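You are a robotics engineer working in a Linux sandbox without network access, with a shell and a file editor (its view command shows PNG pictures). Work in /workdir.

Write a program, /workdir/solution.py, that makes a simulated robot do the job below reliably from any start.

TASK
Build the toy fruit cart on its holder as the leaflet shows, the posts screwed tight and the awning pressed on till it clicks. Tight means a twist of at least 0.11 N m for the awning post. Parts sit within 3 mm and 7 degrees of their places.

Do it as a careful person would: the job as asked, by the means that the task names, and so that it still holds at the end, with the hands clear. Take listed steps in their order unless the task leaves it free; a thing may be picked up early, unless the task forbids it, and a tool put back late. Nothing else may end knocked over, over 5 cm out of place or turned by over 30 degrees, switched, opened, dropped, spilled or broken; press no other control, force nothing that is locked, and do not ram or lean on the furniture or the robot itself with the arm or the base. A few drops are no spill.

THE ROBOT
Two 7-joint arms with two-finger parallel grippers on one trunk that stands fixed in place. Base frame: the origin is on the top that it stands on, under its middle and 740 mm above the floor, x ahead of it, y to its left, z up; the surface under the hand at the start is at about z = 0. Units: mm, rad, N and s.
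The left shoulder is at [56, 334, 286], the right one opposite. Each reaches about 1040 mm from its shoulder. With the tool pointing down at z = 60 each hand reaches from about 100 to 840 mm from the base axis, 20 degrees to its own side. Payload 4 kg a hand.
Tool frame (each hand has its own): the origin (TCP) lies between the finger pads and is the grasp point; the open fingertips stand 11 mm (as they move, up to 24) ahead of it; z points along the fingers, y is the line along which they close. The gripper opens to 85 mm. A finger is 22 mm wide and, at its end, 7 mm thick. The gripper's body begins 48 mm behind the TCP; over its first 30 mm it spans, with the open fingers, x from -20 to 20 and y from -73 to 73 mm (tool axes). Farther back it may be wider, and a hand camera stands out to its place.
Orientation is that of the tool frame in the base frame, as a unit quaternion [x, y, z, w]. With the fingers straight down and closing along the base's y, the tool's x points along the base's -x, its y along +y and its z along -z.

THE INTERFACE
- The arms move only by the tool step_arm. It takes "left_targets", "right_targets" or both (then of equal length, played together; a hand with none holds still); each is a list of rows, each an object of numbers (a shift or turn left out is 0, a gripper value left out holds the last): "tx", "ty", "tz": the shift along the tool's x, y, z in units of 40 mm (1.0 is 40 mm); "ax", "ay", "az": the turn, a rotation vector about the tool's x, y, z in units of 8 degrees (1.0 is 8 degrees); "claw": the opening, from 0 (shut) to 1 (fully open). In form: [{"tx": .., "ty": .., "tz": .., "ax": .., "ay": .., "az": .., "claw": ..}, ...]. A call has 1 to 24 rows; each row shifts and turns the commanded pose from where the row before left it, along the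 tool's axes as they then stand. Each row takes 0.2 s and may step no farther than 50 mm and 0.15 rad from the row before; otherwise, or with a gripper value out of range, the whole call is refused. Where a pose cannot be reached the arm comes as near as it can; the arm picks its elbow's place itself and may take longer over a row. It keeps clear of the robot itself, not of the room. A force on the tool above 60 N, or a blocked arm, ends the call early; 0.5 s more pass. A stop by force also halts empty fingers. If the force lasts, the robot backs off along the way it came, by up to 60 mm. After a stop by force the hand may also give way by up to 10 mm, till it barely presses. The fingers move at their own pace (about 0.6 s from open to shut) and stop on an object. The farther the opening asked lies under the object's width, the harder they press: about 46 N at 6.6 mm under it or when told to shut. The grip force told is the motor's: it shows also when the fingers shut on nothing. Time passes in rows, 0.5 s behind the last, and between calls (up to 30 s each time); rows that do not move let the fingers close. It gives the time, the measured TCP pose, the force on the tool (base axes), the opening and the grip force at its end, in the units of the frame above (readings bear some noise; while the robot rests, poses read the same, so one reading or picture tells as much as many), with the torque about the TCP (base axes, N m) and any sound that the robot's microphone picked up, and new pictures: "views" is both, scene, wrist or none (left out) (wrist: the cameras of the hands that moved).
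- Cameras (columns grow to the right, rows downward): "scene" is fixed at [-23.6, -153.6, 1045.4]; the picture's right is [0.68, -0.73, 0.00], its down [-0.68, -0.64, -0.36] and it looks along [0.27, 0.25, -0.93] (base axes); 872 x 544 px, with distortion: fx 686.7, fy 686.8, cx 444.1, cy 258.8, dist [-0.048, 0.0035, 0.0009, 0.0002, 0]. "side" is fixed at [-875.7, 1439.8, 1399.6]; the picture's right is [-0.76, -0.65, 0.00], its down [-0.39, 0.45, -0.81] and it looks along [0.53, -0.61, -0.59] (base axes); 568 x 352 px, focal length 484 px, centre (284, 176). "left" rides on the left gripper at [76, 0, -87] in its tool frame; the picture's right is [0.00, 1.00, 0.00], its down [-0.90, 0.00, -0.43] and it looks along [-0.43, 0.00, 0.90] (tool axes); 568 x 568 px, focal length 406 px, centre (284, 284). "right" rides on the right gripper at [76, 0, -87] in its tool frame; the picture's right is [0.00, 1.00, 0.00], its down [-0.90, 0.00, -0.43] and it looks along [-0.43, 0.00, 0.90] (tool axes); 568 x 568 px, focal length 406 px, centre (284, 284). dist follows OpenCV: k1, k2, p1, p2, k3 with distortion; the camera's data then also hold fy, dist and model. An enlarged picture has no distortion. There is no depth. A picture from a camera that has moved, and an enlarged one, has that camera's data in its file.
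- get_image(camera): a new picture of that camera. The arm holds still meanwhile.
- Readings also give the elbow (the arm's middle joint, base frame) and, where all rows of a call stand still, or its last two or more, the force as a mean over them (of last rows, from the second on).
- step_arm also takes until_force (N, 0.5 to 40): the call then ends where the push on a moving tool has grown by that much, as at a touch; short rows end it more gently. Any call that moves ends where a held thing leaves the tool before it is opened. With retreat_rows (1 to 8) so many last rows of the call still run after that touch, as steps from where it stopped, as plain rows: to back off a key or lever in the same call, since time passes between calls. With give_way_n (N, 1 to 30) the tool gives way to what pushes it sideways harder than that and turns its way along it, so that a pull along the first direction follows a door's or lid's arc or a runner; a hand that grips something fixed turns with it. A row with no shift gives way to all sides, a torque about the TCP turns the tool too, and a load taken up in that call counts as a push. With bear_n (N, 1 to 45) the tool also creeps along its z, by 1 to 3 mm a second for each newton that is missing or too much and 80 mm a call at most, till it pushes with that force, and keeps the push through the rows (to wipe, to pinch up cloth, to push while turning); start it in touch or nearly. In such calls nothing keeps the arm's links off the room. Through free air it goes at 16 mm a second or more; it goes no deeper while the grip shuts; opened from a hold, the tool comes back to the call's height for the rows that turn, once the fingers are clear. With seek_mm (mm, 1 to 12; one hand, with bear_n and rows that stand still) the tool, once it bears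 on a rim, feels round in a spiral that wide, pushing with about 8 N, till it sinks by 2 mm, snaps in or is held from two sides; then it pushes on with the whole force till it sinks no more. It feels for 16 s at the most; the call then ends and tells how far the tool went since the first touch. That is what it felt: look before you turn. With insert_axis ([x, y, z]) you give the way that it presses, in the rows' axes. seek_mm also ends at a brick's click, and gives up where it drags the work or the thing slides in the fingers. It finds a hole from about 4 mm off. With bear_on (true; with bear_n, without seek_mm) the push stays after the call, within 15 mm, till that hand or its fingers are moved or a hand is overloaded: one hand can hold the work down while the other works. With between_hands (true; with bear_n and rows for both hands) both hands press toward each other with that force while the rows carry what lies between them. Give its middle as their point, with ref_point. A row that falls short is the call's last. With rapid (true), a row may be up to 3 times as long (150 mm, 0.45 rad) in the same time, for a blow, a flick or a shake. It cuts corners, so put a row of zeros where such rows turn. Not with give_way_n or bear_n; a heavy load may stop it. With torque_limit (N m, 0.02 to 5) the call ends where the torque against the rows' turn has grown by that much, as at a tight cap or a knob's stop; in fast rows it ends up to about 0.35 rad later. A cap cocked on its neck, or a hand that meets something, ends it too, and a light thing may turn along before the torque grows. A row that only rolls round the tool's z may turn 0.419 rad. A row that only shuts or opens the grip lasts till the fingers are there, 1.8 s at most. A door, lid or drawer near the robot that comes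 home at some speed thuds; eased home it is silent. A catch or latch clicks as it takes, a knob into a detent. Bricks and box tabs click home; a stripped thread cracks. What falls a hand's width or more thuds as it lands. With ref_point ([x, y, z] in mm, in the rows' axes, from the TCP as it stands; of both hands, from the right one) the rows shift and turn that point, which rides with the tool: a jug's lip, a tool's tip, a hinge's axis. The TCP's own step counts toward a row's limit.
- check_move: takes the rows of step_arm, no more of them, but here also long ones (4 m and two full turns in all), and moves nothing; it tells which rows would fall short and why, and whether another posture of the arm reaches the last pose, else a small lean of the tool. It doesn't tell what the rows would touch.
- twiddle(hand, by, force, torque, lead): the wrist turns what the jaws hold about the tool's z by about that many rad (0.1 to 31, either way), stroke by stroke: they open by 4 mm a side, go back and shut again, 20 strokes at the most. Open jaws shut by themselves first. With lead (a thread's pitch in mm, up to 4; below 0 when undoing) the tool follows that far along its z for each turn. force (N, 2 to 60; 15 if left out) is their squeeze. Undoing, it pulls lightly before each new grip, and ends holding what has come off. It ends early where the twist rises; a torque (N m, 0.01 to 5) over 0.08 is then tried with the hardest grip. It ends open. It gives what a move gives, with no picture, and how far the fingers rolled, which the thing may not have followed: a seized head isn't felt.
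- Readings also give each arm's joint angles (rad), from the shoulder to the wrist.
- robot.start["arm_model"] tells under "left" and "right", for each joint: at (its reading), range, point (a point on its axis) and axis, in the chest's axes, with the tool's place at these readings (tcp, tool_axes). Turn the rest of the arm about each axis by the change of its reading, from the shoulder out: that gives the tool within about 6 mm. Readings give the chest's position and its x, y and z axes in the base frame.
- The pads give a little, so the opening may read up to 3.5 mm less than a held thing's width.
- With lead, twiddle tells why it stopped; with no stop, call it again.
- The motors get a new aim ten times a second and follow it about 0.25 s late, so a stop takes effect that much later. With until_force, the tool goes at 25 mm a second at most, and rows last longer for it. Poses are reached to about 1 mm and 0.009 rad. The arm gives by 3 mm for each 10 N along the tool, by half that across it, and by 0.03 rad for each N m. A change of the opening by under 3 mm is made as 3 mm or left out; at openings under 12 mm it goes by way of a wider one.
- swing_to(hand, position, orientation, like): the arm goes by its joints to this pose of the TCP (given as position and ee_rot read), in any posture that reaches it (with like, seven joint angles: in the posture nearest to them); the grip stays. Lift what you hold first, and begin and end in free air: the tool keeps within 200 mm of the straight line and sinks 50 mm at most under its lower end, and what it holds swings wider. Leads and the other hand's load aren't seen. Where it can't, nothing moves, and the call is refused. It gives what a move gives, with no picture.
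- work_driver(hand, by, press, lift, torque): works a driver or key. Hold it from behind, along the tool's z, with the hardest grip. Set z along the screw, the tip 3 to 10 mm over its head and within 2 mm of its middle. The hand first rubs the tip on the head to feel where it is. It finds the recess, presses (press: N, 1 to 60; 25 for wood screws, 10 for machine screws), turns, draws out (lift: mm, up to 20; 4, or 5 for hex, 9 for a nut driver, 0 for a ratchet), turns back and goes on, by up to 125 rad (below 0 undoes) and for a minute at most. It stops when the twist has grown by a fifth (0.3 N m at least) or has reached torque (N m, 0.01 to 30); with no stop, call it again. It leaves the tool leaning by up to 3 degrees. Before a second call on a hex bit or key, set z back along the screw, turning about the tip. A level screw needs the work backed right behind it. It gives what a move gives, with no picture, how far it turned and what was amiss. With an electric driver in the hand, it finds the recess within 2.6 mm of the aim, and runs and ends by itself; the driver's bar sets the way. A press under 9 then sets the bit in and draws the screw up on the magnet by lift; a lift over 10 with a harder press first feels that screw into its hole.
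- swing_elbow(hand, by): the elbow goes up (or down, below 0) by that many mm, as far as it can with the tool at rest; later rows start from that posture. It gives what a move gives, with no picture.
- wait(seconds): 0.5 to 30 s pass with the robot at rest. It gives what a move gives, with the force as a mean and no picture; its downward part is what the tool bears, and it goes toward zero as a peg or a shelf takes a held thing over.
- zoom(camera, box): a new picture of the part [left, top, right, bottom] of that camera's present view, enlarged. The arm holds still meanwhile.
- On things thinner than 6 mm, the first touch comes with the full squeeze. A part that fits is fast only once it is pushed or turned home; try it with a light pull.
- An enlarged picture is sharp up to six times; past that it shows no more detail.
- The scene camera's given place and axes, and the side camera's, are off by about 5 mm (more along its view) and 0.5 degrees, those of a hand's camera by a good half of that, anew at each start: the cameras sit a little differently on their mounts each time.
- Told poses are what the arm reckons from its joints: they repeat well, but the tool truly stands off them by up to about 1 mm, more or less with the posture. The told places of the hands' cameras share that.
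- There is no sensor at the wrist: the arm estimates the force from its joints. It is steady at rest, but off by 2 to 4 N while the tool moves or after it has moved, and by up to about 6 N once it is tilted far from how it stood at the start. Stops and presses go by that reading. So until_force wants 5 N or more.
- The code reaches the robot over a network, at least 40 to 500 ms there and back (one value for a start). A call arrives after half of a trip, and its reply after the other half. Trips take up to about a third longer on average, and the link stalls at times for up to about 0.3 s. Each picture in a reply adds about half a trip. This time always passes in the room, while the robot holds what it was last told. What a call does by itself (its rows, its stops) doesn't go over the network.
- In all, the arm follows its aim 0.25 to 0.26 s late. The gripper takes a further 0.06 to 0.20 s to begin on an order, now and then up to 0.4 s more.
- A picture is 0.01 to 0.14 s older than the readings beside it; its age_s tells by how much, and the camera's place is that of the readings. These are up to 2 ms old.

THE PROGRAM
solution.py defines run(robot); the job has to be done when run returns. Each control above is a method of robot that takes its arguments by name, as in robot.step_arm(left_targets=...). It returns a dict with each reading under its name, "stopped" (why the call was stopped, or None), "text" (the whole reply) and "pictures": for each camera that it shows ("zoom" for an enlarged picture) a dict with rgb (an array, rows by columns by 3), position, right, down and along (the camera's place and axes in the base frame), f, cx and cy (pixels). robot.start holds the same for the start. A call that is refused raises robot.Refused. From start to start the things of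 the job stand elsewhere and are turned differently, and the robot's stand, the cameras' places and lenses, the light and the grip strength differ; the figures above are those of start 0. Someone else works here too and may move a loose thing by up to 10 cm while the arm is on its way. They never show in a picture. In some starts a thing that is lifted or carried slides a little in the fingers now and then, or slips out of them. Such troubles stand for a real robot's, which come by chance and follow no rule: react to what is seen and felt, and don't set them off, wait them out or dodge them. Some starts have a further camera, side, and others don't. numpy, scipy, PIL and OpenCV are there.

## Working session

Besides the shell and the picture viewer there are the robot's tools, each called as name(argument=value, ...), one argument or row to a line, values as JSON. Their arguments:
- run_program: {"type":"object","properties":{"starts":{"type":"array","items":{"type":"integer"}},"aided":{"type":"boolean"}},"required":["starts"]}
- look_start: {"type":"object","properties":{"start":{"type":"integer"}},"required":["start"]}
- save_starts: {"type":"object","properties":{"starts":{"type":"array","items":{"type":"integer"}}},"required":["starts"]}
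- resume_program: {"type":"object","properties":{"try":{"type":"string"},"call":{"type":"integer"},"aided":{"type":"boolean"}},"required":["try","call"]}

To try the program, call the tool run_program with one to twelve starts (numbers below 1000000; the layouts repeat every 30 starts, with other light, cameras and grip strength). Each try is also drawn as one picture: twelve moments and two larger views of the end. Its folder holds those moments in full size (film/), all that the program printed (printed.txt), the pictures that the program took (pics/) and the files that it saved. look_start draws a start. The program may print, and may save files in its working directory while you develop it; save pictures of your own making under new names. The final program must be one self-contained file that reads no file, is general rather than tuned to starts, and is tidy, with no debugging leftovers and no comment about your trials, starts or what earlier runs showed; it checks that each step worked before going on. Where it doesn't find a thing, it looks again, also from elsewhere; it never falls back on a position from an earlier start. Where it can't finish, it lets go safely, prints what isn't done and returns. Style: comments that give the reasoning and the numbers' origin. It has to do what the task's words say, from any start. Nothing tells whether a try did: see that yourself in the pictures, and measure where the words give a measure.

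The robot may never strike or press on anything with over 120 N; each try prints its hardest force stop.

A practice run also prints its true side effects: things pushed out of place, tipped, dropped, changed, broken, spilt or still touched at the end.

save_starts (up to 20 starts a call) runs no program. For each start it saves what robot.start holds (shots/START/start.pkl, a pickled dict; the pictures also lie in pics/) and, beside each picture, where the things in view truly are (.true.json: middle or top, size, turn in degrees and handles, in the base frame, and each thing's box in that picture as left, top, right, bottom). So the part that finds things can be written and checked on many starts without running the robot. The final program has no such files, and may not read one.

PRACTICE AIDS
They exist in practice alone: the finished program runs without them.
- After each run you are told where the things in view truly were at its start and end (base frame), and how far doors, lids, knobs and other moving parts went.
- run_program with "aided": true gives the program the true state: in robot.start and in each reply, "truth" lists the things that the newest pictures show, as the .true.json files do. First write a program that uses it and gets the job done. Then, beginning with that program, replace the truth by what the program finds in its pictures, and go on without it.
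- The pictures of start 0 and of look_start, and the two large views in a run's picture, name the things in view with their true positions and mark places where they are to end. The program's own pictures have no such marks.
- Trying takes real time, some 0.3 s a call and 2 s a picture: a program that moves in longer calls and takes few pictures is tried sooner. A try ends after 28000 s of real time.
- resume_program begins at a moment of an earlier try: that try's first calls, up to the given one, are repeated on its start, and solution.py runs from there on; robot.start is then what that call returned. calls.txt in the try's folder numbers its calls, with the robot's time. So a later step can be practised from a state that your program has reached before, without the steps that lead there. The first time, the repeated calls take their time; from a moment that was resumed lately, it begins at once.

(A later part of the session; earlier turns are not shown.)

```bash
cd /workdir && ls -la . src && wc -l src/*.py && cat build.py zdev.py x_survey.py
```

```text
.:
total 232
drwxr-xr-x  8 agent agent  4096 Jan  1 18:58 .
drwxr-xr-x 22 root  root   4096 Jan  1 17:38 ..
-rw-r--r--  1 agent agent   334 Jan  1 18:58 build.py
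-rw-r--r--  1 agent agent  1496 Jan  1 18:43 dev.py
-rw-r--r--  1 agent agent   542 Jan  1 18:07 e1.py
-rw-r--r--  1 agent agent   734 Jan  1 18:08 e2.py
-rw-r--r--  1 agent agent  1356 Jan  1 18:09 e3.py
-rw-r--r--  1 agent agent  1802 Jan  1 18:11 e4.py
-rw-r--r--  1 agent agent  2162 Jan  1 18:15 e5.py
-rw-r--r--  1 agent agent  2016 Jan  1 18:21 e6.py
-rw-r--r--  1 agent agent  2122 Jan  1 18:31 e7.py
-rw-r--r--  1 agent agent  2350 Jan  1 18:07 explib.py
-rw-r--r--  1 agent agent  5595 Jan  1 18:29 fitgeo.py
-rw-r--r--  1 agent agent  3795 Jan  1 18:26 geo.py
-rw-r--r--  1 agent agent  1107 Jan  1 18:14 grid.py
-rw-r--r--  1 agent agent   763 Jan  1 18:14 m1.py
-rw-r--r--  1 agent agent   771 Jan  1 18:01 montage.py
drwxr-xr-x  2 agent agent  4096 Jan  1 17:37 pics
-rw-r--r--  1 agent agent   885 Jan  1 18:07 rect.py
drwxr-xr-x 15 agent agent  4096 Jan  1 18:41 runs
drwxr-xr-x 32 agent agent  4096 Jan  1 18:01 shots
-rw-r--r--  1 agent agent 75053 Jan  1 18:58 solution.py
drwxr-xr-x  2 agent agent  4096 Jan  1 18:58 src
drwxr-xr-x  3 agent agent  4096 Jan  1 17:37 start0
-rw-r--r--  1 agent agent  1495 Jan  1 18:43 t1.py
-rw-r--r--  1 agent agent   406 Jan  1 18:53 t10.py
-rw-r--r--  1 agent agent   750 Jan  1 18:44 t2.py
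-rw-r--r--  1 agent agent   962 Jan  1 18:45 t3.py
-rw-r--r--  1 agent agent   701 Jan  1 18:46 t4.py
-rw-r--r--  1 agent agent   922 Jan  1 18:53 t5.py
-rw-r--r--  1 agent agent  1968 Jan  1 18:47 t6.py
-rw-r--r--  1 agent agent  1963 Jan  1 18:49 t7.py
-rw-r--r--  1 agent agent   987 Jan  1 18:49 t8.py
-rw-r--r--  1 agent agent   896 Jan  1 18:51 t9.py
-rw-r--r--  1 agent agent   268 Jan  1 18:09 truth.py
drwxr-xr-x  2 agent agent  4096 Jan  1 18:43 v
-rw-r--r--  1 agent agent    45 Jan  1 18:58 x_survey.py
-rw-r--r--  1 agent agent  3821 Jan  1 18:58 zdev.py

src:
total 92
drwxr-xr-x 2 agent agent  4096 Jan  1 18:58 .
drwxr-xr-x 8 agent agent  4096 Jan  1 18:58 ..
-rw-r--r-- 1 agent agent  8223 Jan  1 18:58 a_base.py
-rw-r--r-- 1 agent agent  6773 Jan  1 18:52 b_models.py
-rw-r--r-- 1 agent agent 18807 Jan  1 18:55 c_vision.py
-rw-r--r-- 1 agent agent  7593 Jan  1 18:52 d_arm.py
-rw-r--r-- 1 agent agent  5813 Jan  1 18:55 e_world.py
-rw-r--r-- 1 agent agent  8517 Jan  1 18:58 f_plan.py
-rw-r--r-- 1 agent agent 15458 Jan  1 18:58 g_job.py
  199 src/a_base.py
  135 src/b_models.py
  344 src/c_vision.py
  142 src/d_arm.py
  103 src/e_world.py
  172 src/f_plan.py
  320 src/g_job.py
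 1415 total
import sys,glob
src='\n\n\n'.join(open(p).read().strip('\n') for p in sorted(glob.glob('/workdir/src/*.py')))+'\n'
if sys.argv[1:]!=['final']:
    src+='\n\n'+open('/workdir/zdev.py').read().replace('#EXPERIMENT','\n'.join(open(a).read() if a.endswith('.py') else a for a in sys.argv[1:]))
open('/workdir/solution.py','w').write(src)
# ======== development harness
import pickle as _pk, time as _time, traceback as _tb, os as _os
np.set_printoptions(precision=2, suppress=True, linewidth=200)
_LOG=[]; _REC=[]
def log(*a):
    _LOG.append(' '.join(str(x) for x in a))
def _fmt(T): return f"[{T[0,3]:.1f} {T[1,3]:.1f} {T[2,3]:.1f} y{heading(T):.1f} t{angle_between(T[:3,2],(0,0,np.sign(T[2,2]) or 1)):.1f}]"
class _Robot:
    def __init__(s,robot,replay=None):
        s.r=robot; s.replay=list(replay[1:]) if replay else []; s.start=replay[0][2] if replay else robot.start; s.Refused=robot.Refused
        _REC.append(('start',{},s.start)); s.t=_time.process_time()
    def __getattr__(s,name):
        def call(**k):
            cpu=_time.process_time()-s.t
            if s.replay:
                n,_,r=s.replay.pop(0)
                if n!=name: raise RuntimeError(f'replay mismatch at {len(_REC)}: {n} vs {name}')
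            else: r=getattr(s.r,name)(**k)
            _REC.append((name,k,r))
            h='left' if 'left_targets' in k else 'right' if 'right_targets' in k else k.get('hand') or k.get('camera')
            o={a:b for a,b in k.items() if not a.endswith('targets') and a not in('hand','position','orientation','like') and b!='none'}
            txt=f"#{len(_REC)-1} {name} {h} n{len(k.get(str(h)+'_targets',[]))} {o or ''}"
            if f'{h}_position' in r:
                T=shift(*r[h+'_position']); T[:3,:3]=Rotation.from_quat(r[h+'_ee_rot']).as_matrix()
                extra=[l for l in r['text'].split('\n') if l.strip() and not l.startswith(('left_','right_','chest','clock','truth'))]
                txt+=f" t={r['clock']:.0f} {_fmt(T@inv(DOWN))} w{r[h+'_gripper_width']} F{np.array(r[h+'_contact_force'])} M{np.array(r[h+'_ft_torque'])} {r['stopped'] or ''} {' | '.join(extra)[:300]}"
            log(txt+(f' cpu{cpu:.0f}' if cpu>1.5 else ''))
            s.t=_time.process_time()
            return r
        return call
_measure=measure; _FITS=[]
def measure(shape,pose,views,others,sigma,reaches,axes=None):
    f=_measure(shape,pose,views,others,sigma,reaches,axes)
    import sys
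    who=sys._getframe(1).f_code.co_name
    if who!='look_for':
        n=[k for k,v in SHAPES.items() if v is shape]; A=shift(*carry(pose,shape.middle)) if axes is None else axes
        log(f"   {who} {n[0] if n else 'guide'} {_fmt(f.pose)} d{untwist(inv(A)@f.pose@inv(pose)@A)} share {f.share:.2f} score {f.score:.2f} fit{len(_FITS)}")
        _FITS.append((shape,f.pose,views,others))
    return f
def _wrap(cls,name):
    f=getattr(cls,name)
    def g(self,*a,**k):
        d=[x.name+(_fmt(x.pose) if isinstance(x,Thing) else '') if hasattr(x,'name') else f'{x.arm.name} lean{x.lean} w{x.width} o{x.opening}' if isinstance(x,Hold) else '' for x in a]
        log(f"== {name}",*d)
        try: return f(self,*a,**k)
        except Trouble as e:
            if not getattr(e,'told',0): log('!! TROUBLE',e); e.told=1
            raise
    setattr(cls,name,g)
_stock=World.take_stock
def _take_stock(self,views):
    m=_stock(self,views); log('stock',self.low,self.high,' '.join(t.name+_fmt(t.pose) for t in self.things),'missing',m); return m
World.take_stock=_take_stock
_run=run; _print=print
def print(*a): log('PRINT',*a); (not QUIET) and _print(*a)
QUIET=False; REPLAY=None; SAVE=True
#EXPERIMENT
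for _n in ('take','move_aside','set_down','aim','insert','screw','press','fit','find_again','calibrate','recover','inspect'):
    if hasattr(Job,_n): _wrap(Job,_n)
def run(robot):
    replay=None
    if REPLAY: replay=_pk.load(open(f'/workdir/runs/{REPLAY[0]}/rec.pkl','rb'))[:REPLAY[1]+1]
    try: _run(_Robot(robot,replay))
    except Exception as e:
        log(_tb.format_exc()); _print('EXC',repr(e))
    finally:
        if SAVE:
            open('log.txt','w').write('\n'.join(_LOG)+'\n'); _pk.dump(_REC,open('rec.pkl','wb'))
def _b(self):
    self.survey()
Job.build=_b
```

```bash
cd /workdir && cat src/a_base.py src/b_models.py
```

```text
import math
from functools import cached_property, lru_cache
from itertools import product
from typing import NamedTuple

import cv2
import numpy as np
from numpy.linalg import inv, norm
from scipy.spatial import ConvexHull, cKDTree
from scipy.spatial.transform import Rotation


# ---------------------------------------------------------------- poses
# A pose is a 4 x 4 matrix. Lengths are in mm, angles in degrees unless a name says otherwise.

def shift(x=0.0, y=0.0, z=0.0):
    pose = np.eye(4)
    pose[:3, 3] = x, y, z
    return pose


def turn(x=0.0, y=0.0, z=0.0):
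    """The rotation with this rotation vector."""
    pose = np.eye(4)
    pose[:3, :3] = cv2.Rodrigues(np.radians([x, y, z]))[0]
    return pose


def twist(six):
    return shift(*six[:3]) @ turn(*six[3:])


def untwist(pose):
    return np.r_[pose[:3, 3], Rotation.from_matrix(pose[:3, :3]).as_rotvec(degrees=True)]


def lifted(pose, by):
    return shift(z=by) @ pose


def distance(a, b):
    """How far apart two poses are, in mm and in degrees."""
    return norm(a[:3, 3] - b[:3, 3]), norm(untwist(inv(a) @ b)[3:])


def carry(pose, points):
    return np.asarray(points, float) @ pose[:3, :3].T + pose[:3, 3]


def unit(vectors):
    return vectors / np.maximum(norm(vectors, axis=-1, keepdims=True), 1e-9)


def heading(pose):
    return math.degrees(math.atan2(pose[1, 0], pose[0, 0]))


def angle_between(a, b):
    return math.degrees(math.acos(np.clip(np.dot(unit(np.asarray(a)), unit(np.asarray(b))), -1, 1)))


DOWN = turn(y=180)      # the tool's fingers straight down, closing along the base's y


# ---------------------------------------------------------------- solids

class Solid:
    """A convex solid of one paint, less some convex holes."""

    def __init__(self, points, paint=None, holes=()):
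        self.hull = ConvexHull(points)
        self.corners = self.hull.points[self.hull.vertices]
        self.planes = np.unique(self.hull.equations.round(5), axis=0)
        self.middle = (self.corners.min(0) + self.corners.max(0)) / 2
        self.radius = norm(self.corners - self.middle, axis=1).max()
        self.paint = paint
        self.holes = [Solid(hole) for hole in holes]

    def edges(self, spacing):
        """Points along the edges, each as a row: place, direction, and the normals of its two faces."""
        hull, rows = self.hull, []
        normals = hull.equations[:, :3]
        for face, (corners, neighbours) in enumerate(zip(hull.simplices, hull.neighbors)):
            for k, other in enumerate(neighbours):
                if other > face and normals[face] @ normals[other] < 0.9999:
                    a, b = hull.points[np.delete(corners, k)]
                    count = max(1, round(norm(b - a) / spacing))
                    rest = np.r_[unit(b - a), normals[face], normals[other]]
                    rows += [np.r_[a + (b - a) * (i + 0.5) / count, rest] for i in range(count)]
        return rows + [row for hole in self.holes for row in hole.edges(spacing)]

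    def span(self, eye, rays, swell=0.0):
        """How far along each ray it enters and leaves the solid, and the faces there."""
        normals = self.planes[:, :3]
        slope = rays @ normals.T
        slope[np.abs(slope) < 1e-9] = 1e-9
        far = (swell - normals @ eye - self.planes[:, 3]) / slope
        entering, leaving = np.where(slope < 0, far, -np.inf), np.where(slope > 0, far, np.inf)
        return entering.max(1), leaving.min(1), normals[entering.argmax(1)], normals[leaving.argmin(1)]

    def gap(self, points):
        """A lower bound of each point's distance from the solid; below 0 inside."""
        return (points @ self.planes[:, :3].T + self.planes[:, 3]).max(1)


class Shape:
    """A rigid thing made of solids."""

    def __init__(self, *solids, spacing=6):
        self.solids, self.spacing = solids, spacing
        self.corners = np.vstack([solid.corners for solid in solids])
        self.middle = (self.corners.min(0) + self.corners.max(0)) / 2
        self.radius = norm(self.corners - self.middle, axis=1).max()

    @cached_property
    def edges(self):
        return np.array([row for solid in self.solids for row in solid.edges(self.spacing)])

    @cached_property
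    def skin(self):
        """Corners and edge points, thinned out, for telling distances."""
        points = np.vstack([self.corners, self.edges[:, :3]])
        return points[np.unique((points / max(3, self.spacing)).round(), axis=0, return_index=True)[1]]

    def cast(self, eye, rays, swell=0.0):
        """What unit rays from the eye meet first: distance (inf for nothing), normal and paint."""
        far = np.full(len(rays), np.inf)
        normal, paint = np.zeros((len(rays), 3)), np.full(len(rays), "", "U8")
        for solid in self.solids:
            to = solid.middle - eye
            near = np.flatnonzero(to @ to - (rays @ to) ** 2 < (solid.radius + 2 * swell + 0.1) ** 2)
            if not len(near):
                continue
            enter, leave, face, _ = solid.span(eye, rays[near], swell)
            for hole in solid.holes:
                start, end, _, wall = hole.span(eye, rays[near], 0.02 + swell)
                inside = (start <= enter) & (enter < end)
                enter, face = np.where(inside, end, enter), np.where(inside[:, None], -wall, face)
            first = (enter < leave) & (enter > 0) & (enter < far[near])
            hit = near[first]
            far[hit], normal[hit], paint[hit] = enter[first], face[first], solid.paint or ""
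        return far, normal, paint

    def gap(self, points, within=40.0):
        """The least distance of any of the points from the shape, up to `within`."""
        least = within
        points = points[norm(points - self.middle, axis=1) < self.radius + within]
        for solid in self.solids:
            near = points[norm(points - solid.middle, axis=1) < solid.radius + least]
            if len(near):
                least = min(least, solid.gap(near).min())
        return least


def joined(members):
    """One shape made of some (shape, pose)."""
    return Shape(*[Solid(carry(pose, solid.corners), solid.paint, [carry(pose, hole.corners) for hole in solid.holes])
                   for shape, pose in members for solid in shape.solids], spacing=members[0][0].spacing)


def clearance(these, those, within=30.0):
    """The least distance between two lists of (shape, pose), up to `within`; below 0 where they overlap."""
    for a, pose_a in these:
        for b, pose_b in those:
            if norm(carry(pose_a, a.middle) - carry(pose_b, b.middle)) < a.radius + b.radius + within:
                within = a.gap(carry(inv(pose_a) @ pose_b, b.skin), within)
                within = b.gap(carry(inv(pose_b) @ pose_a, a.skin), within)
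                if within < -5:
                    return within
    return within


def block(x, y, z, corner=0.0):
    """Corner points of a box with rounded upright edges. A single number stands for -it to +it."""
    (x0, x1), (y0, y1), z = [sorted(v) if np.ndim(v) else (-v, v) for v in (x, y, z)]
    arc = np.radians(np.linspace(0, 90, 5 if corner else 1))
    return np.array([(cx - sx * corner * (1 - math.cos(a)), cy - sy * corner * (1 - math.sin(a)), h)
                     for cx, sx in ((x0, -1), (x1, 1)) for cy, sy in ((y0, -1), (y1, 1))
                     for a in arc for h in z])


def turned(profile, at=(0, 0, 0), sides=24):
    """Corner points of an upright body of revolution with this profile of (radius, height)."""
    around = np.linspace(0, 2 * np.pi, sides, endpoint=False)
    return np.array([(r * math.cos(a), r * math.sin(a), h) for r, h in profile for a in around]) + at


def rod(radius, z0, z1, x=0.0, chamfer=0.0):
    profile = [(radius, z0), (radius, z1 - chamfer), (radius - chamfer, z1)]
    return turned(profile, (x, 0, 0))


def ball(radius, at):
    return turned([(radius * math.cos(a), radius * math.sin(a)) for a in np.radians(np.arange(-80, 81, 20))], at, 18)


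def extruded(outline, axis, ends):
    """Corner points of a prism along this axis (0 or 1) with an outline of (other axis, height)."""
    return np.array([(end, a, h) if axis == 0 else (a, end, h) for a, h in outline for end in ends], float)
# ---------------------------------------------------------------- the kit
# Sizes were measured on close-up pictures of the parts. Each part's frame has x along the cart
# (the handle end is at -x) and z up from its underside; a wheel set's is in the middle of its axle.

BOTH = (-1, 1)


def holder_shape():
    return Shape(Solid(block(100.3, 22, (0, 3)), "grey"), Solid(block(120.4, 11, (0, 3)), "grey"),
                 *[Solid(block((s * 11.2, s * 37.1), 20, (3, 15)), "grey") for s in BOTH],
                 Solid(rod(3.9, 15, 24.5, -24, 0.8), "steel"), Solid(rod(2.9, 15, 24.5, 24, 0.8), "steel"),
                 *[Solid(rod(4.3, 3, 5.7, s * 111.7, 1), "steel") for s in BOTH], spacing=2.5)


def chassis_shape():
    def wall(ends):
        notches = [extruded([(x - wide, 20), (x + wide, 20), (x + 3.8, low), (x - 3.8, low)], 1, ends)
                   for x in (-50, 50) for wide, low in ((6, 18), (3.8, 10.3))]
        return Solid(block(85, ends, (4, 20)), "blue", notches)

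    return Shape(Solid(block(93, 29, (0, 4), 3.5), "blue", [rod(4.55, 0, 4, -24), rod(3.55, 0, 4, 24)]),
                 wall((25.1, 28.8)), wall((-25.1, -28.8)),
                 Solid(rod(8, 4, 20, 80), "blue"), Solid(block((-84.4, -75.6), 4.4, (4, 20)), "blue"),
                 *[Solid(rod(4, 20, 40.3, s * 80, 0.9), "steel") for s in BOTH], spacing=2.5)


def wheel_shape():
    def across(profile, paint, sides=24):
        return Solid(carry(turn(x=90), turned(profile, sides=sides)), paint)

    tyre = [(22.5, 30.4), (24.5, 32.4), (24.5, 38.3), (22.5, 40.3)]
    return Shape(across([(6, -19), (6, 19)], "red"), across([(3.5, -30.4), (3.5, 30.4)], "steel"),
                 *[across([(r, s * h) for r, h in tyre], "red", 36) for s in BOTH],
                 *[across([(19.6, s * 40.3), (19.6, s * 41)], "spokes", 36) for s in BOTH], spacing=2)


def handle_shape():
    return Shape(Solid(block(11, 11, (0, 16), 4), "yellow", [block(5, 5, (0, 16))]),
                 Solid(block((-51, -11), 5.5, (0.3, 12.7)), "yellow"),
                 Solid(block((-77, -51), 21.5, (0, 13), 7.5), "yellow", [block((-70, -58), 15.2, (0, 13))]),
                 spacing=1.5)


def deck_shape():
    pockets = [block((x - 20.8, x + 20.8), 22.9, (4.5, 9.9)) for x in (-44, 0, 44)]
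    return Shape(Solid(block(93, 29, (0, 4.5), 3.5), "white", [rod(4.5, 0, 4.5, s * 80) for s in BOTH]),
                 Solid(block(67.9, 26, (4.5, 9.9)), "white", pockets), spacing=2.5)


def post_shape():
    return Shape(Solid(rod(10.7, 0, 18), "yellow"), Solid(rod(8, 18, 100), "yellow"),
                 Solid(rod(4, 100, 110, 0, 1), "yellow"), spacing=2)


def punnet_shape(fruit):
    return Shape(Solid(block(19.6, 21.6, (0, 6.6), 1), "crate"), Solid(block(20, 22, (6.6, 19.6), 1), "crate"),
                 *[Solid(ball(8.1, (a * 9.1, b * 9.9, 22)), fruit) for a in BOTH for b in BOTH], spacing=1.5)


def awning_shape():
    solids = [Solid(block(93, 11.8, (15, 22)), "red", [rod(4.3, 15, 22, s * 80) for s in BOTH]),
              Solid(block(35, 9.9, (22, 35), 2.3), "red", [block(15.5, 2.8, (22, 35))])]
    cuts = np.linspace(-93, 93, 10)
    for s in BOTH:
        slope = [(s * 11.8, 22), (s * 45, 7.3), (s * 45, 4.3), (s * 11.8, 19)]
        for k in range(9):
            paint = "white" if k % 2 else "red"
            solids += [Solid(extruded(slope, 0, cuts[k:k + 2]), paint),
                       Solid(block(cuts[k:k + 2], (s * 42.5, s * 45), (0, 6.3)), paint)]
    return Shape(*solids, spacing=2.5)


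def sign_shape():
    return Shape(Solid(carry(turn(x=90), block(29, (14, 42), 2.5, 6)), "cream"),
                 Solid(block(15, 2.5, (0, 14)), "cream"), spacing=1.5)


def wheel_rest_shape():
    cheeks = [Solid(block((x - 5.3, x + 5.3), 11, (4, 30)), "tan") for x in (-48, -22.5, 22.5, 48)]
    beds = [Solid(block((x - 7.5, x + 7.5), 11, (4, 19.5)), "tan") for x in (-35.2, 35.2)]
    return Shape(Solid(block(65, 27, (0, 4), 3), "tan"), *cheeks, *beds, spacing=3)


def sign_rest_shape():
    return Shape(Solid(block(30, 22, (0, 14), 3), "tan", [block(16, 3.2, (4, 14))]), spacing=2)


def leaflet_shape():
    """The printed board, and behind it the room that its prop takes up."""
    return Shape(Solid(extruded([(-96, 0), (-94, 0), (38, 264), (36, 265)], 0, (-210, 210)), "white"),
                 Solid(extruded([(-92, 0), (97, 0), (38, 260)], 0, (-209, 209))), spacing=8)


def carton_shape():
    return Shape(Solid(block(120, 65, (0, 110)), "card"), spacing=8)


SHAPES = {"holder": holder_shape(), "chassis": chassis_shape(), "wheels": wheel_shape(), "handle": handle_shape(),
          "deck": deck_shape(), "post": post_shape(), "awning": awning_shape(), "sign": sign_shape(),
          "purple": punnet_shape("purple"), "orange": punnet_shape("orange"), "green": punnet_shape("green"),
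          "wheel rest": wheel_rest_shape(), "sign rest": sign_rest_shape(),
          "leaflet": leaflet_shape(), "carton": carton_shape()}


# ---------------------------------------------------------------- the gripper

def tip_reach(opening):
    """How far the fingertips stand ahead of the TCP: they swing on links 57 mm long."""
    return math.sqrt(57 ** 2 - (opening / 2 - 6.5) ** 2) - 33


@lru_cache(maxsize=None)
def finger_shape(opening):
    """Both fingers in the tool frame: pad, the bone behind it, and the linkage."""
    tip, half, solids = tip_reach(opening), opening / 2, []
    for s in BOTH:
        linkage = np.r_[block(16, (s * (half + 1), s * (half + 33)), (tip - 48, tip - 37)),
                        block(20, (s * 6, s * 72), (-88, -62))]
        solids += [Solid(block(11, (s * half, s * (half + 7)), (tip - 38, tip))),
                   Solid(block(8, (s * (half + 7), s * (half + 14)), (tip - 40, tip - 6))), Solid(linkage)]
    return Shape(*solids, spacing=3)


# Palm, wrist, the box on its back, the camera with its bracket, and the wrist's own camera housing.
HAND_BODY = Shape(Solid(np.r_[block(20, 24, (-48, -50)), block(20, 42, (-75, -98))]), Solid(rod(39, -330, -98)),
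                  Solid(block((-57, -30), 17, (-122, -83))), Solid(block((63, 101), 15, (-118, -83))),
                  Solid(block((35, 70), 8, (-126, -103))), Solid(block((30, 83), 46, (-175, -133))), spacing=10)

# The robot's mast: its foot, the bracket on it, and the pole that leans back.
MAST = Shape(Solid(rod(50, 0, 75)), Solid(block((-115, 62), 28, (75, 112))),
             Solid(np.r_[turned([(22, 110)], (-3, 0, 0)), turned([(22, 760)], (-155, 0, 0))]), spacing=10)

# An arm's base with its shoulder; and the upper arm, which stands upright while that arm is parked.
COLUMN = Shape(Solid(rod(48, 0, 190)), Solid(turned([(48, 190), (72, 240), (72, 335), (58, 400)])), spacing=10)
PARKED_ARM = Shape(Solid(rod(70, 380, 760)), spacing=15)
```

```bash
cd /workdir && cat src/c_vision.py
```

```text
# ---------------------------------------------------------------- pictures

# How each colour looks beside the table's brown: ln(red / green), ln(blue / green) and
# ln(brightness), then the spread of the two ratios and that of the brightness.
COLOURS = {"table": (0.0, 0.0, -0.1, 0.045, 0.45), "tan": (0.01, -0.16, -0.07, 0.045, 0.4),
           "card": (0.11, -0.27, -0.1, 0.07, 0.45), "grey": (-0.2, 0.22, -0.15, 0.045, 0.3),
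           "white": (-0.16, 0.14, 0.5, 0.045, 0.25), "cream": (-0.08, -0.03, 0.4, 0.045, 0.25),
           "black": (-0.08, 0.09, -1.3, 0.08, 0.35), "blue": (-0.5, 0.66, -0.1, 0.15, 0.55),
           "red": (0.9, 0.08, -0.35, 0.19, 0.55), "yellow": (0.03, -0.95, -0.05, 0.2, 0.55),
           "purple": (0.28, 0.8, -0.3, 0.14, 0.55), "green": (-0.8, -0.55, -0.4, 0.18, 0.55),
           "orange": (0.35, -0.5, 0.0, 0.09, 0.4)}
MIXED_PAINTS = {"steel": ("grey", "white", "cream"), "spokes": ("yellow", "red", "orange"),
                "crate": ("card", "tan"), "card": ("card", "tan"), "wood": ("table", "tan")}


@lru_cache(maxsize=None)
def colours_of(paint, glare=False):
    """1 for each of COLOURS that the paint may show. Cream glares white where the light is on it."""
    shown = ("cream", "white") if glare and paint == "cream" else MIXED_PAINTS.get(paint, (paint,))
    return np.array([colour in shown for colour in COLOURS], np.float32)


class View:
    """A picture with its pinhole camera. `masks` are (shape, pose) of what rides in front of it."""

    def __init__(self, picture, camera, masks=(), table=None):
        rgb = np.asarray(picture["rgb"])
        self.f, self.centre = picture["f"], np.array([picture["cx"], picture["cy"]])
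        if "dist" in picture:
            cx, cy = self.centre - 0.5
            lens = np.array([[self.f, 0, cx], [0, picture.get("fy", self.f), cy], [0, 0, 1]])
            plain = np.array([[self.f, 0, cx], [0, self.f, cy], [0, 0, 1]])
            rgb = cv2.undistort(rgb, lens, np.asarray(picture["dist"], float), None, plain)
        self.rgb = cv2.GaussianBlur(rgb.astype(np.float32), (0, 0), 0.8)
        self.size = np.array(rgb.shape[1::-1])
        self.camera, self.masks, self.beside = camera, list(masks), {}
        self.table = self.table_colour() if table is None else table

    def table_colour(self):
        """The table is the one large brown thing, and serves as the white card."""
        pixels = self.rgb[::3, ::3].reshape(-1, 3) + 1
        red, blue = pixels[:, 0] / pixels[:, 1], pixels[:, 2] / pixels[:, 1]
        brown = (red > 1.08) & (red < 1.36) & (blue > 0.72) & (blue < 0.93)
        return np.median(pixels[brown], 0) if brown.mean() > 0.03 else np.array([140.0, 117.0, 96.0])

    def shares(self, rgb):
        """How far each pixel belongs to each of COLOURS, along a new last axis."""
        relative = (rgb / self.table).astype(np.float32)
        red, green, blue = np.moveaxis(np.log(relative + 0.05), -1, 0)[..., None]
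        light = np.log(relative.mean(-1, keepdims=True) + 0.01)
        a, b, level, spread, light_spread = np.array(list(COLOURS.values()), np.float32).T
        off = ((red - green - a) ** 2 + (blue - green - b) ** 2) / spread ** 2 + ((light - level) / light_spread) ** 2
        likely = (1 + off / 8) ** -6 * (0.1 / spread) ** 2
        return likely / (likely.sum(-1, keepdims=True) + 3e-4)

    @cached_property
    def grid(self):
        """Every third pixel's place; the searches work at this size."""
        return np.stack(np.meshgrid(*[np.arange(1.5, length, 3) for length in self.size]), -1)

    @cached_property
    def grid_shares(self):
        return self.shares(self.sample(self.rgb, self.grid))

    def free(self, things):
        """1 for the grid's pixels that neither the masks nor these (shape, pose) cover, else 0."""
        free = np.ones(self.grid.shape[:2], np.float32)
        for shape, pose in self.masks + list(things):
            key = id(shape), pose.tobytes()
            if key not in self.beside:
                far, _ = cast_all([(shape, pose)], self.camera[:3, 3], self.rays(self.grid.reshape(-1, 2)), 1.5)
                self.beside[key] = np.isinf(far).reshape(free.shape)
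            free *= self.beside[key]
        return free

    def project(self, points):
        local = carry(inv(self.camera), points)
        return self.centre + self.f * local[..., :2] / np.maximum(local[..., 2:], 1.0)

    def inside(self, pixels, border=0.0):
        return np.all((pixels > border) & (pixels < self.size - border), axis=-1)

    def rays(self, pixels):
        flat = (np.asarray(pixels, float) - self.centre) / self.f
        return unit(np.concatenate([flat, np.ones_like(flat[..., :1])], -1)) @ self.camera[:3, :3].T

    def on_level(self, pixels, z):
        rays, eye = self.rays(pixels), self.camera[:3, 3]
        return eye + rays * (z - eye[2]) / np.minimum(rays[..., 2:], -1e-3)

    def mm_per_pixel(self, points):
        return norm(points - self.camera[:3, 3], axis=-1) / self.f

    @staticmethod
    def sample(image, pixels):
        """Values at pixel places (the first pixel's middle is at 0.5, 0.5); 0 outside."""
        at = np.clip(pixels - 0.5, -9, 9999).astype(np.float32)
        return cv2.remap(image, at[..., 0], at[..., 1], cv2.INTER_LINEAR)


def cast_all(things, eye, rays, swell=0.0):
    """Distance and paint of the first of some (shape, pose) that each ray meets."""
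    far, paint = np.full(len(rays), np.inf), np.full(len(rays), "", "U8")
    for shape, pose in things:
        length, _, met = shape.cast(carry(inv(pose), eye), rays @ pose[:3, :3], swell)
        first = length < far
        far[first], paint[first] = length[first], met[first]
    return far, paint


# ---------------------------------------------------------------- measuring a thing by its edges

def visible_edges(shape, pose, view, others=()):
    """The model's edge points that the view should show.

    Two rays pass each point, a hair to either side. The edge shows where nothing lies before it
    and the rays meet different paints or different faces. Returns the points (in the shape's
    frame), the edges' normals in the picture, and the paints behind and ahead of each normal."""
    eye = carry(inv(pose), view.camera[:3, 3])
    points, along, face_a, face_b = np.split(shape.edges, 4, axis=1)
    sight = points - eye
    front_a, front_b = (face_a * sight).sum(1) < 0, (face_b * sight).sum(1) < 0
    keep = (front_a != front_b) | ((face_a * face_b).sum(1) < 0.85)
    keep &= view.inside(view.project(carry(pose, points)), 6)
    slant = norm(np.cross(unit(sight), along), axis=1)
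    keep &= slant > 0.2                                             # an edge seen end-on has no normal
    points, along, sight, slant = points[keep], along[keep], sight[keep], slant[keep]
    far, aside = norm(sight, axis=1), unit(np.cross(sight, along))
    rays = [unit(sight + side * 0.15 * aside) for side in (-1, 1)]
    (far_a, face_a, paint_a), (far_b, face_b, paint_b) = [shape.cast(eye, ray) for ray in rays]
    far_a, far_b = np.minimum(far_a, 1e4), np.minimum(far_b, 1e4)
    step = np.abs(((rays[0] * far_a[:, None] - rays[1] * far_b[:, None]) * face_a).sum(1))
    keep = (paint_a != paint_b) | ((paint_a != "") & (((face_a * face_b).sum(1) < 0.85) | (step > 1.0)))
    keep &= (np.maximum(far_a, far_b) > far - 0.5) & (np.abs(np.minimum(far_a, far_b) - far) < 3.2 / slant)
    points, aside, along, far, paint_a, paint_b = [v[keep] for v in (points, aside, along, far, paint_a, paint_b)]

    # Other things hide some of the points, and lend their paint to the background of others.
    world, eye = carry(pose, points), view.camera[:3, 3]
    rays = unit(world - eye)
    hidden = cast_all(view.masks, eye, rays, 1.5)[0] < far
    if others:
        hidden |= cast_all(others, eye, rays, 0.6)[0] < far - 2.5
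        behind = cast_all(others, eye, rays)[1]
        paint_a, paint_b = np.where(paint_a == "", behind, paint_a), np.where(paint_b == "", behind, paint_b)
    pixels = view.project(world)
    tangent = unit(view.project(carry(pose, points + 0.1 * along)) - pixels)
    normal = tangent[:, ::-1] * (1, -1)
    normal *= np.sign(((view.project(carry(pose, points + 0.1 * aside)) - pixels) * normal).sum(1))[:, None]
    return [v[~hidden] for v in (points, normal, paint_a, paint_b)]


class Edges:
    """A model's edges, each paired with the best edge across it in the picture, within `reach` mm.

    An edge in the picture is a peak of the colour's slope. It is the better the more the colours
    to its sides are the expected paints, and the nearer it lies."""

    def __init__(self, shape, pose, view, others, reach):
        self.view = view
        self.points, self.normal, paint_a, paint_b = visible_edges(shape, pose, view, others)
        self.outline = paint_a != paint_b
        world = carry(pose, self.points)
        self.scale, self.found = view.mm_per_pixel(world), view.project(world)
        self.weight = np.zeros(len(world))
        if not len(world):
            return
        reach = max(reach / np.median(self.scale), 2.0)
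        steps = np.arange(-math.ceil(reach) - 2.5, math.ceil(reach) + 3, 0.5)
        rgb = view.sample(view.rgb, self.found[:, None] + steps[:, None] * self.normal[:, None])
        slope = norm(rgb[:, 5:-3] - rgb[:, 3:-5], axis=2)
        shares = view.shares(rgb)
        is_a, is_b = [np.einsum("nlc,nc->nl", shares, np.array([colours_of(p, True) for p in paints]))
                      for paints in (paint_a, paint_b)]
        behind = np.where(paint_a[:, None] == "", 1 - is_b, is_a)[:, :-8]
        ahead = np.where(paint_b[:, None] == "", 1 - is_a, is_b)[:, 8:]
        worth = (slope / (slope + 6) * (0.15 + 0.85 * behind) * (0.15 + 0.85 * ahead))[:, 1:-1]
        worth *= (slope[:, 1:-1] >= slope[:, :-2]) & (slope[:, 1:-1] > slope[:, 2:])
        rows, best = np.arange(len(world)), (worth * np.exp(-0.5 * (steps[5:-5] / reach) ** 2)).argmax(1)
        before, peak, after = [slope[rows, best + k] for k in range(3)]
        fine = np.clip(0.25 * (after - before) / np.maximum(2 * peak - before - after, 1e-3), -0.25, 0.25)
        self.found = self.found + (steps[5 + best] + fine)[:, None] * self.normal
        self.weight = worth[rows, best] * np.where(self.outline, 1.0, 0.5)

    def misses(self, pose):
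        """By how many mm each edge of the model at this pose misses its partner."""
        return ((self.view.project(carry(pose, self.points)) - self.found) * self.normal).sum(1) * self.scale

    def borne_out(self, pose):
        """For each edge of the outline: does the picture show it?"""
        near = np.abs(self.misses(pose)) < np.maximum(0.7, 1.3 * self.scale)
        return (near & (self.weight > 0.2))[self.outline]

    def closeness(self, pose):
        return self.weight * np.exp(-(self.misses(pose) / np.maximum(0.4, 0.7 * self.scale)) ** 2)


def least_squares(residuals, weights, tolerance, sigma, start):
    """Gauss-Newton with a Cauchy loss of this tolerance and a prior of these sigmas about zero."""
    x = np.array(start, float)
    for _ in range(4):
        error = residuals(x)
        slopes = np.stack([(residuals(x + 0.01 * step) - error) / 0.01 for step in np.eye(len(x))], 1)
        weighted = slopes.T * weights / (1 + (error / tolerance) ** 2)
        information = weighted @ slopes + np.diag(np.asarray(sigma, float) ** -2)
        x -= np.linalg.solve(information, weighted @ error + x / np.square(sigma))
    return x


def edge_weights(sets):
    """Neighbouring edges err alike, so that a view counts as 40 edges that are good to 0.25 mm."""
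    return np.concatenate([edges.weight * 40 / max(edges.weight.sum(), 40) / 0.25 ** 2 for edges in sets])


class Fit(NamedTuple):
    pose: np.ndarray
    share: float        # of the outline, that the pictures bear out
    score: float        # how closely all edges match: tells a thing from its near twin


def measure(shape, pose, views, others, sigma, reaches, axes=None):
    """Fits a pose to the views.

    `sigma` tells how far the pose may be off, as shifts and turns in `axes` (else the base's axes,
    at the thing's middle). `reaches` are the search widths of the rounds."""
    axes = shift(*carry(pose, shape.middle)) if axes is None else axes
    relative, x = inv(axes) @ pose, np.zeros(6)
    for reach in reaches:
        sets = [Edges(shape, pose, view, others, reach) for view in views]
        if sum(edges.outline.sum() for edges in sets) < 15:
            return Fit(pose, 0.0, 0.0)
        x = least_squares(lambda x: np.concatenate([edges.misses(axes @ twist(x) @ relative) for edges in sets]),
                          edge_weights(sets), max(0.3, reach / 3), sigma, x)
        pose = axes @ twist(x) @ relative
    return Fit(pose, np.concatenate([edges.borne_out(pose) for edges in sets]).mean(),
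               np.concatenate([edges.closeness(pose) for edges in sets]).mean())


def calibrate(shape, pose, views, others):
    """Finds how a hand's camera truly sits, from views of one thing on the table from several sides.

    The mount's error turns with the hand while the thing stays, which tells the two apart.
    Corrects the views' cameras. Returns the correction, in the camera's axes, and the thing's pose."""
    told, x = [view.camera for view in views], np.zeros(12)

    def arrange(x):
        for view, camera in zip(views, told):
            view.camera = camera @ twist(x[:6])
        return pose @ twist(x[6:])

    def misses(x):
        place = arrange(x)
        return np.concatenate([edges.misses(place) for edges in sets])

    for reach in (10, 6, 3, 1.5, 1):
        sets = [Edges(shape, arrange(x), view, others, reach) for view in views]
        x = least_squares(misses, edge_weights(sets), max(0.3, reach / 3),
                          (3, 3, 5, 0.3, 0.3, 0.3, 20, 20, 0.3, 0.1, 0.1, 10), x)
    return twist(x[:6]), arrange(x)


# ---------------------------------------------------------------- searching the table

def resting(shape, lie):
    """The pose in which a shape that is turned by `lie` rests on the table, its middle over the origin."""
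    x, y, _ = carry(lie, shape.middle)
    return shift(-x, -y, -carry(lie, shape.corners)[:, 2].min()) @ lie


def probes(shape, pose):
    """Points just under the painted skin with their paints, and points on the table round its foot."""
    step = max(2.0, shape.radius / 25)
    line = np.arange(-shape.radius - 7 * step, shape.radius + 7 * step, step)
    grid = np.stack(np.meshgrid(line, line, [0.0]), -1).reshape(-1, 3)
    middle, pick = carry(pose, shape.middle), np.random.default_rng(0).permutation
    inner, paints, foot = [], [], []
    for way, count in (((0.6, 0, 1), 20), ((-0.6, 0, 1), 20), ((0, 0.6, 1), 20), ((0, -0.6, 1), 20), ((0, 0, 1), 50)):
        eye = middle + 1e4 * np.array(way)
        rays = unit(grid + middle - eye)
        far, paint = cast_all([(shape, pose)], eye, rays)
        hit = pick(np.flatnonzero(~np.isin(paint, ("", "steel", "crate"))))
        points = eye + rays[hit] * (far[hit, None] + 1.5)
        inner.append(points[:count])
        paints.append(paint[hit[:count]])
        foot.append(points[points[:, 2] < 50])
    beside = cKDTree(grid[np.isfinite(far), :2]).query(grid[:, :2])[0] > 2.5 * step
    close = cKDTree(np.vstack(foot)[:, :2]).query(grid[:, :2])[0] < 5 * step
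    return np.vstack(inner), np.concatenate(paints), pick(grid[beside & close])[:60]


class Search:
    """Rates places for a shape in one resting pose: its paints should show on it and not around it."""

    def __init__(self, shape, rest, views, frees):
        self.rest, self.views, self.frees = rest, views, frees
        self.inner, self.paints, self.outer = probes(shape, rest)
        corners = carry(rest, shape.corners)
        self.extremes = 0.75 * corners[(corners @ np.array([(1, 1, 0), (1, -1, 0), (-1, 1, 0), (-1, -1, 0)]).T).argmax(0)]
        names, counts = np.unique(self.paints, return_counts=True)
        self.main = names[counts.argmax()]
        self.maps = [{name: cv2.GaussianBlur(view.grid_shares @ colours_of(name) * free, (0, 0), 0.7) for name in names}
                     for view, free in zip(views, frees)]

    @staticmethod
    def spread(points, places):
        """The points as they would lie for each row of x, y, yaw."""
        cos, sin = np.cos(np.radians(places[:, 2:])), np.sin(np.radians(places[:, 2:]))
        x, y, z = points.T
        return np.stack([places[:, :1] + cos * x - sin * y, places[:, 1:2] + sin * x + cos * y, z + 0 * cos], -1)

    def rate(self, places):
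        """A rating up to 1 for each view and each place."""
        world, ratings = self.spread(np.vstack([self.inner, self.outer]), places), []
        for view, maps, free in zip(self.views, self.maps, self.frees):
            inner, outer = np.split(view.project(world) / 3, [len(self.inner)], axis=1)
            right = sum(view.sample(image, inner[:, self.paints == name]).sum(1) for name, image in maps.items())
            wrong = view.sample(free, inner).sum(1) - right
            ratings.append((right - 0.7 * wrong) / len(self.inner) - 0.7 * view.sample(maps[self.main], outer).mean(1))
        return np.array(ratings)

    def total(self, places):
        """A view in which something unknown stands before the thing must not outvote the others."""
        return np.maximum(self.rate(places), 0).sum(0)

    def best(self, allowed, count, yaws, cell):
        """The best few poses with their ratings, among those whose every point allowed(points) lets through."""
        level = self.inner[:, 2].mean()
        seeds = np.vstack([view.on_level(view.grid[maps[self.main] > 0.5], level)
                           for view, maps in zip(self.views, self.maps)])
        cells = np.unique((seeds[allowed(seeds), :2] / cell).round(), axis=0)
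        cells = np.unique(np.vstack([cells + step for step in ((0, 0), (1, 0), (-1, 0), (0, 1), (0, -1))]), axis=0)
        places = np.vstack([np.c_[cells * cell, np.full(len(cells), yaw)] for yaw in yaws])
        places = places[allowed(self.spread(self.extremes, places)).all(1)]
        if not len(places):
            return []
        total = np.concatenate([self.total(rows) for rows in np.array_split(places, 1 + len(places) // 2000)])
        moves, found = np.array(list(product(range(-2, 3), repeat=3))), []
        while len(found) < count and total.max() > 0.1:
            place = places[total.argmax()]
            total[norm(places[:, :2] - place[:2], axis=1) < 2.5 * cell] = 0
            for fine in (0.4, 0.15):
                rows = place + moves * fine * (cell, cell, 15)
                place = rows[self.total(rows).argmax()]
            found.append((shift(*place[:2]) @ turn(z=place[2]) @ self.rest, self.rate(place[None])[:, 0]))
        return found
```

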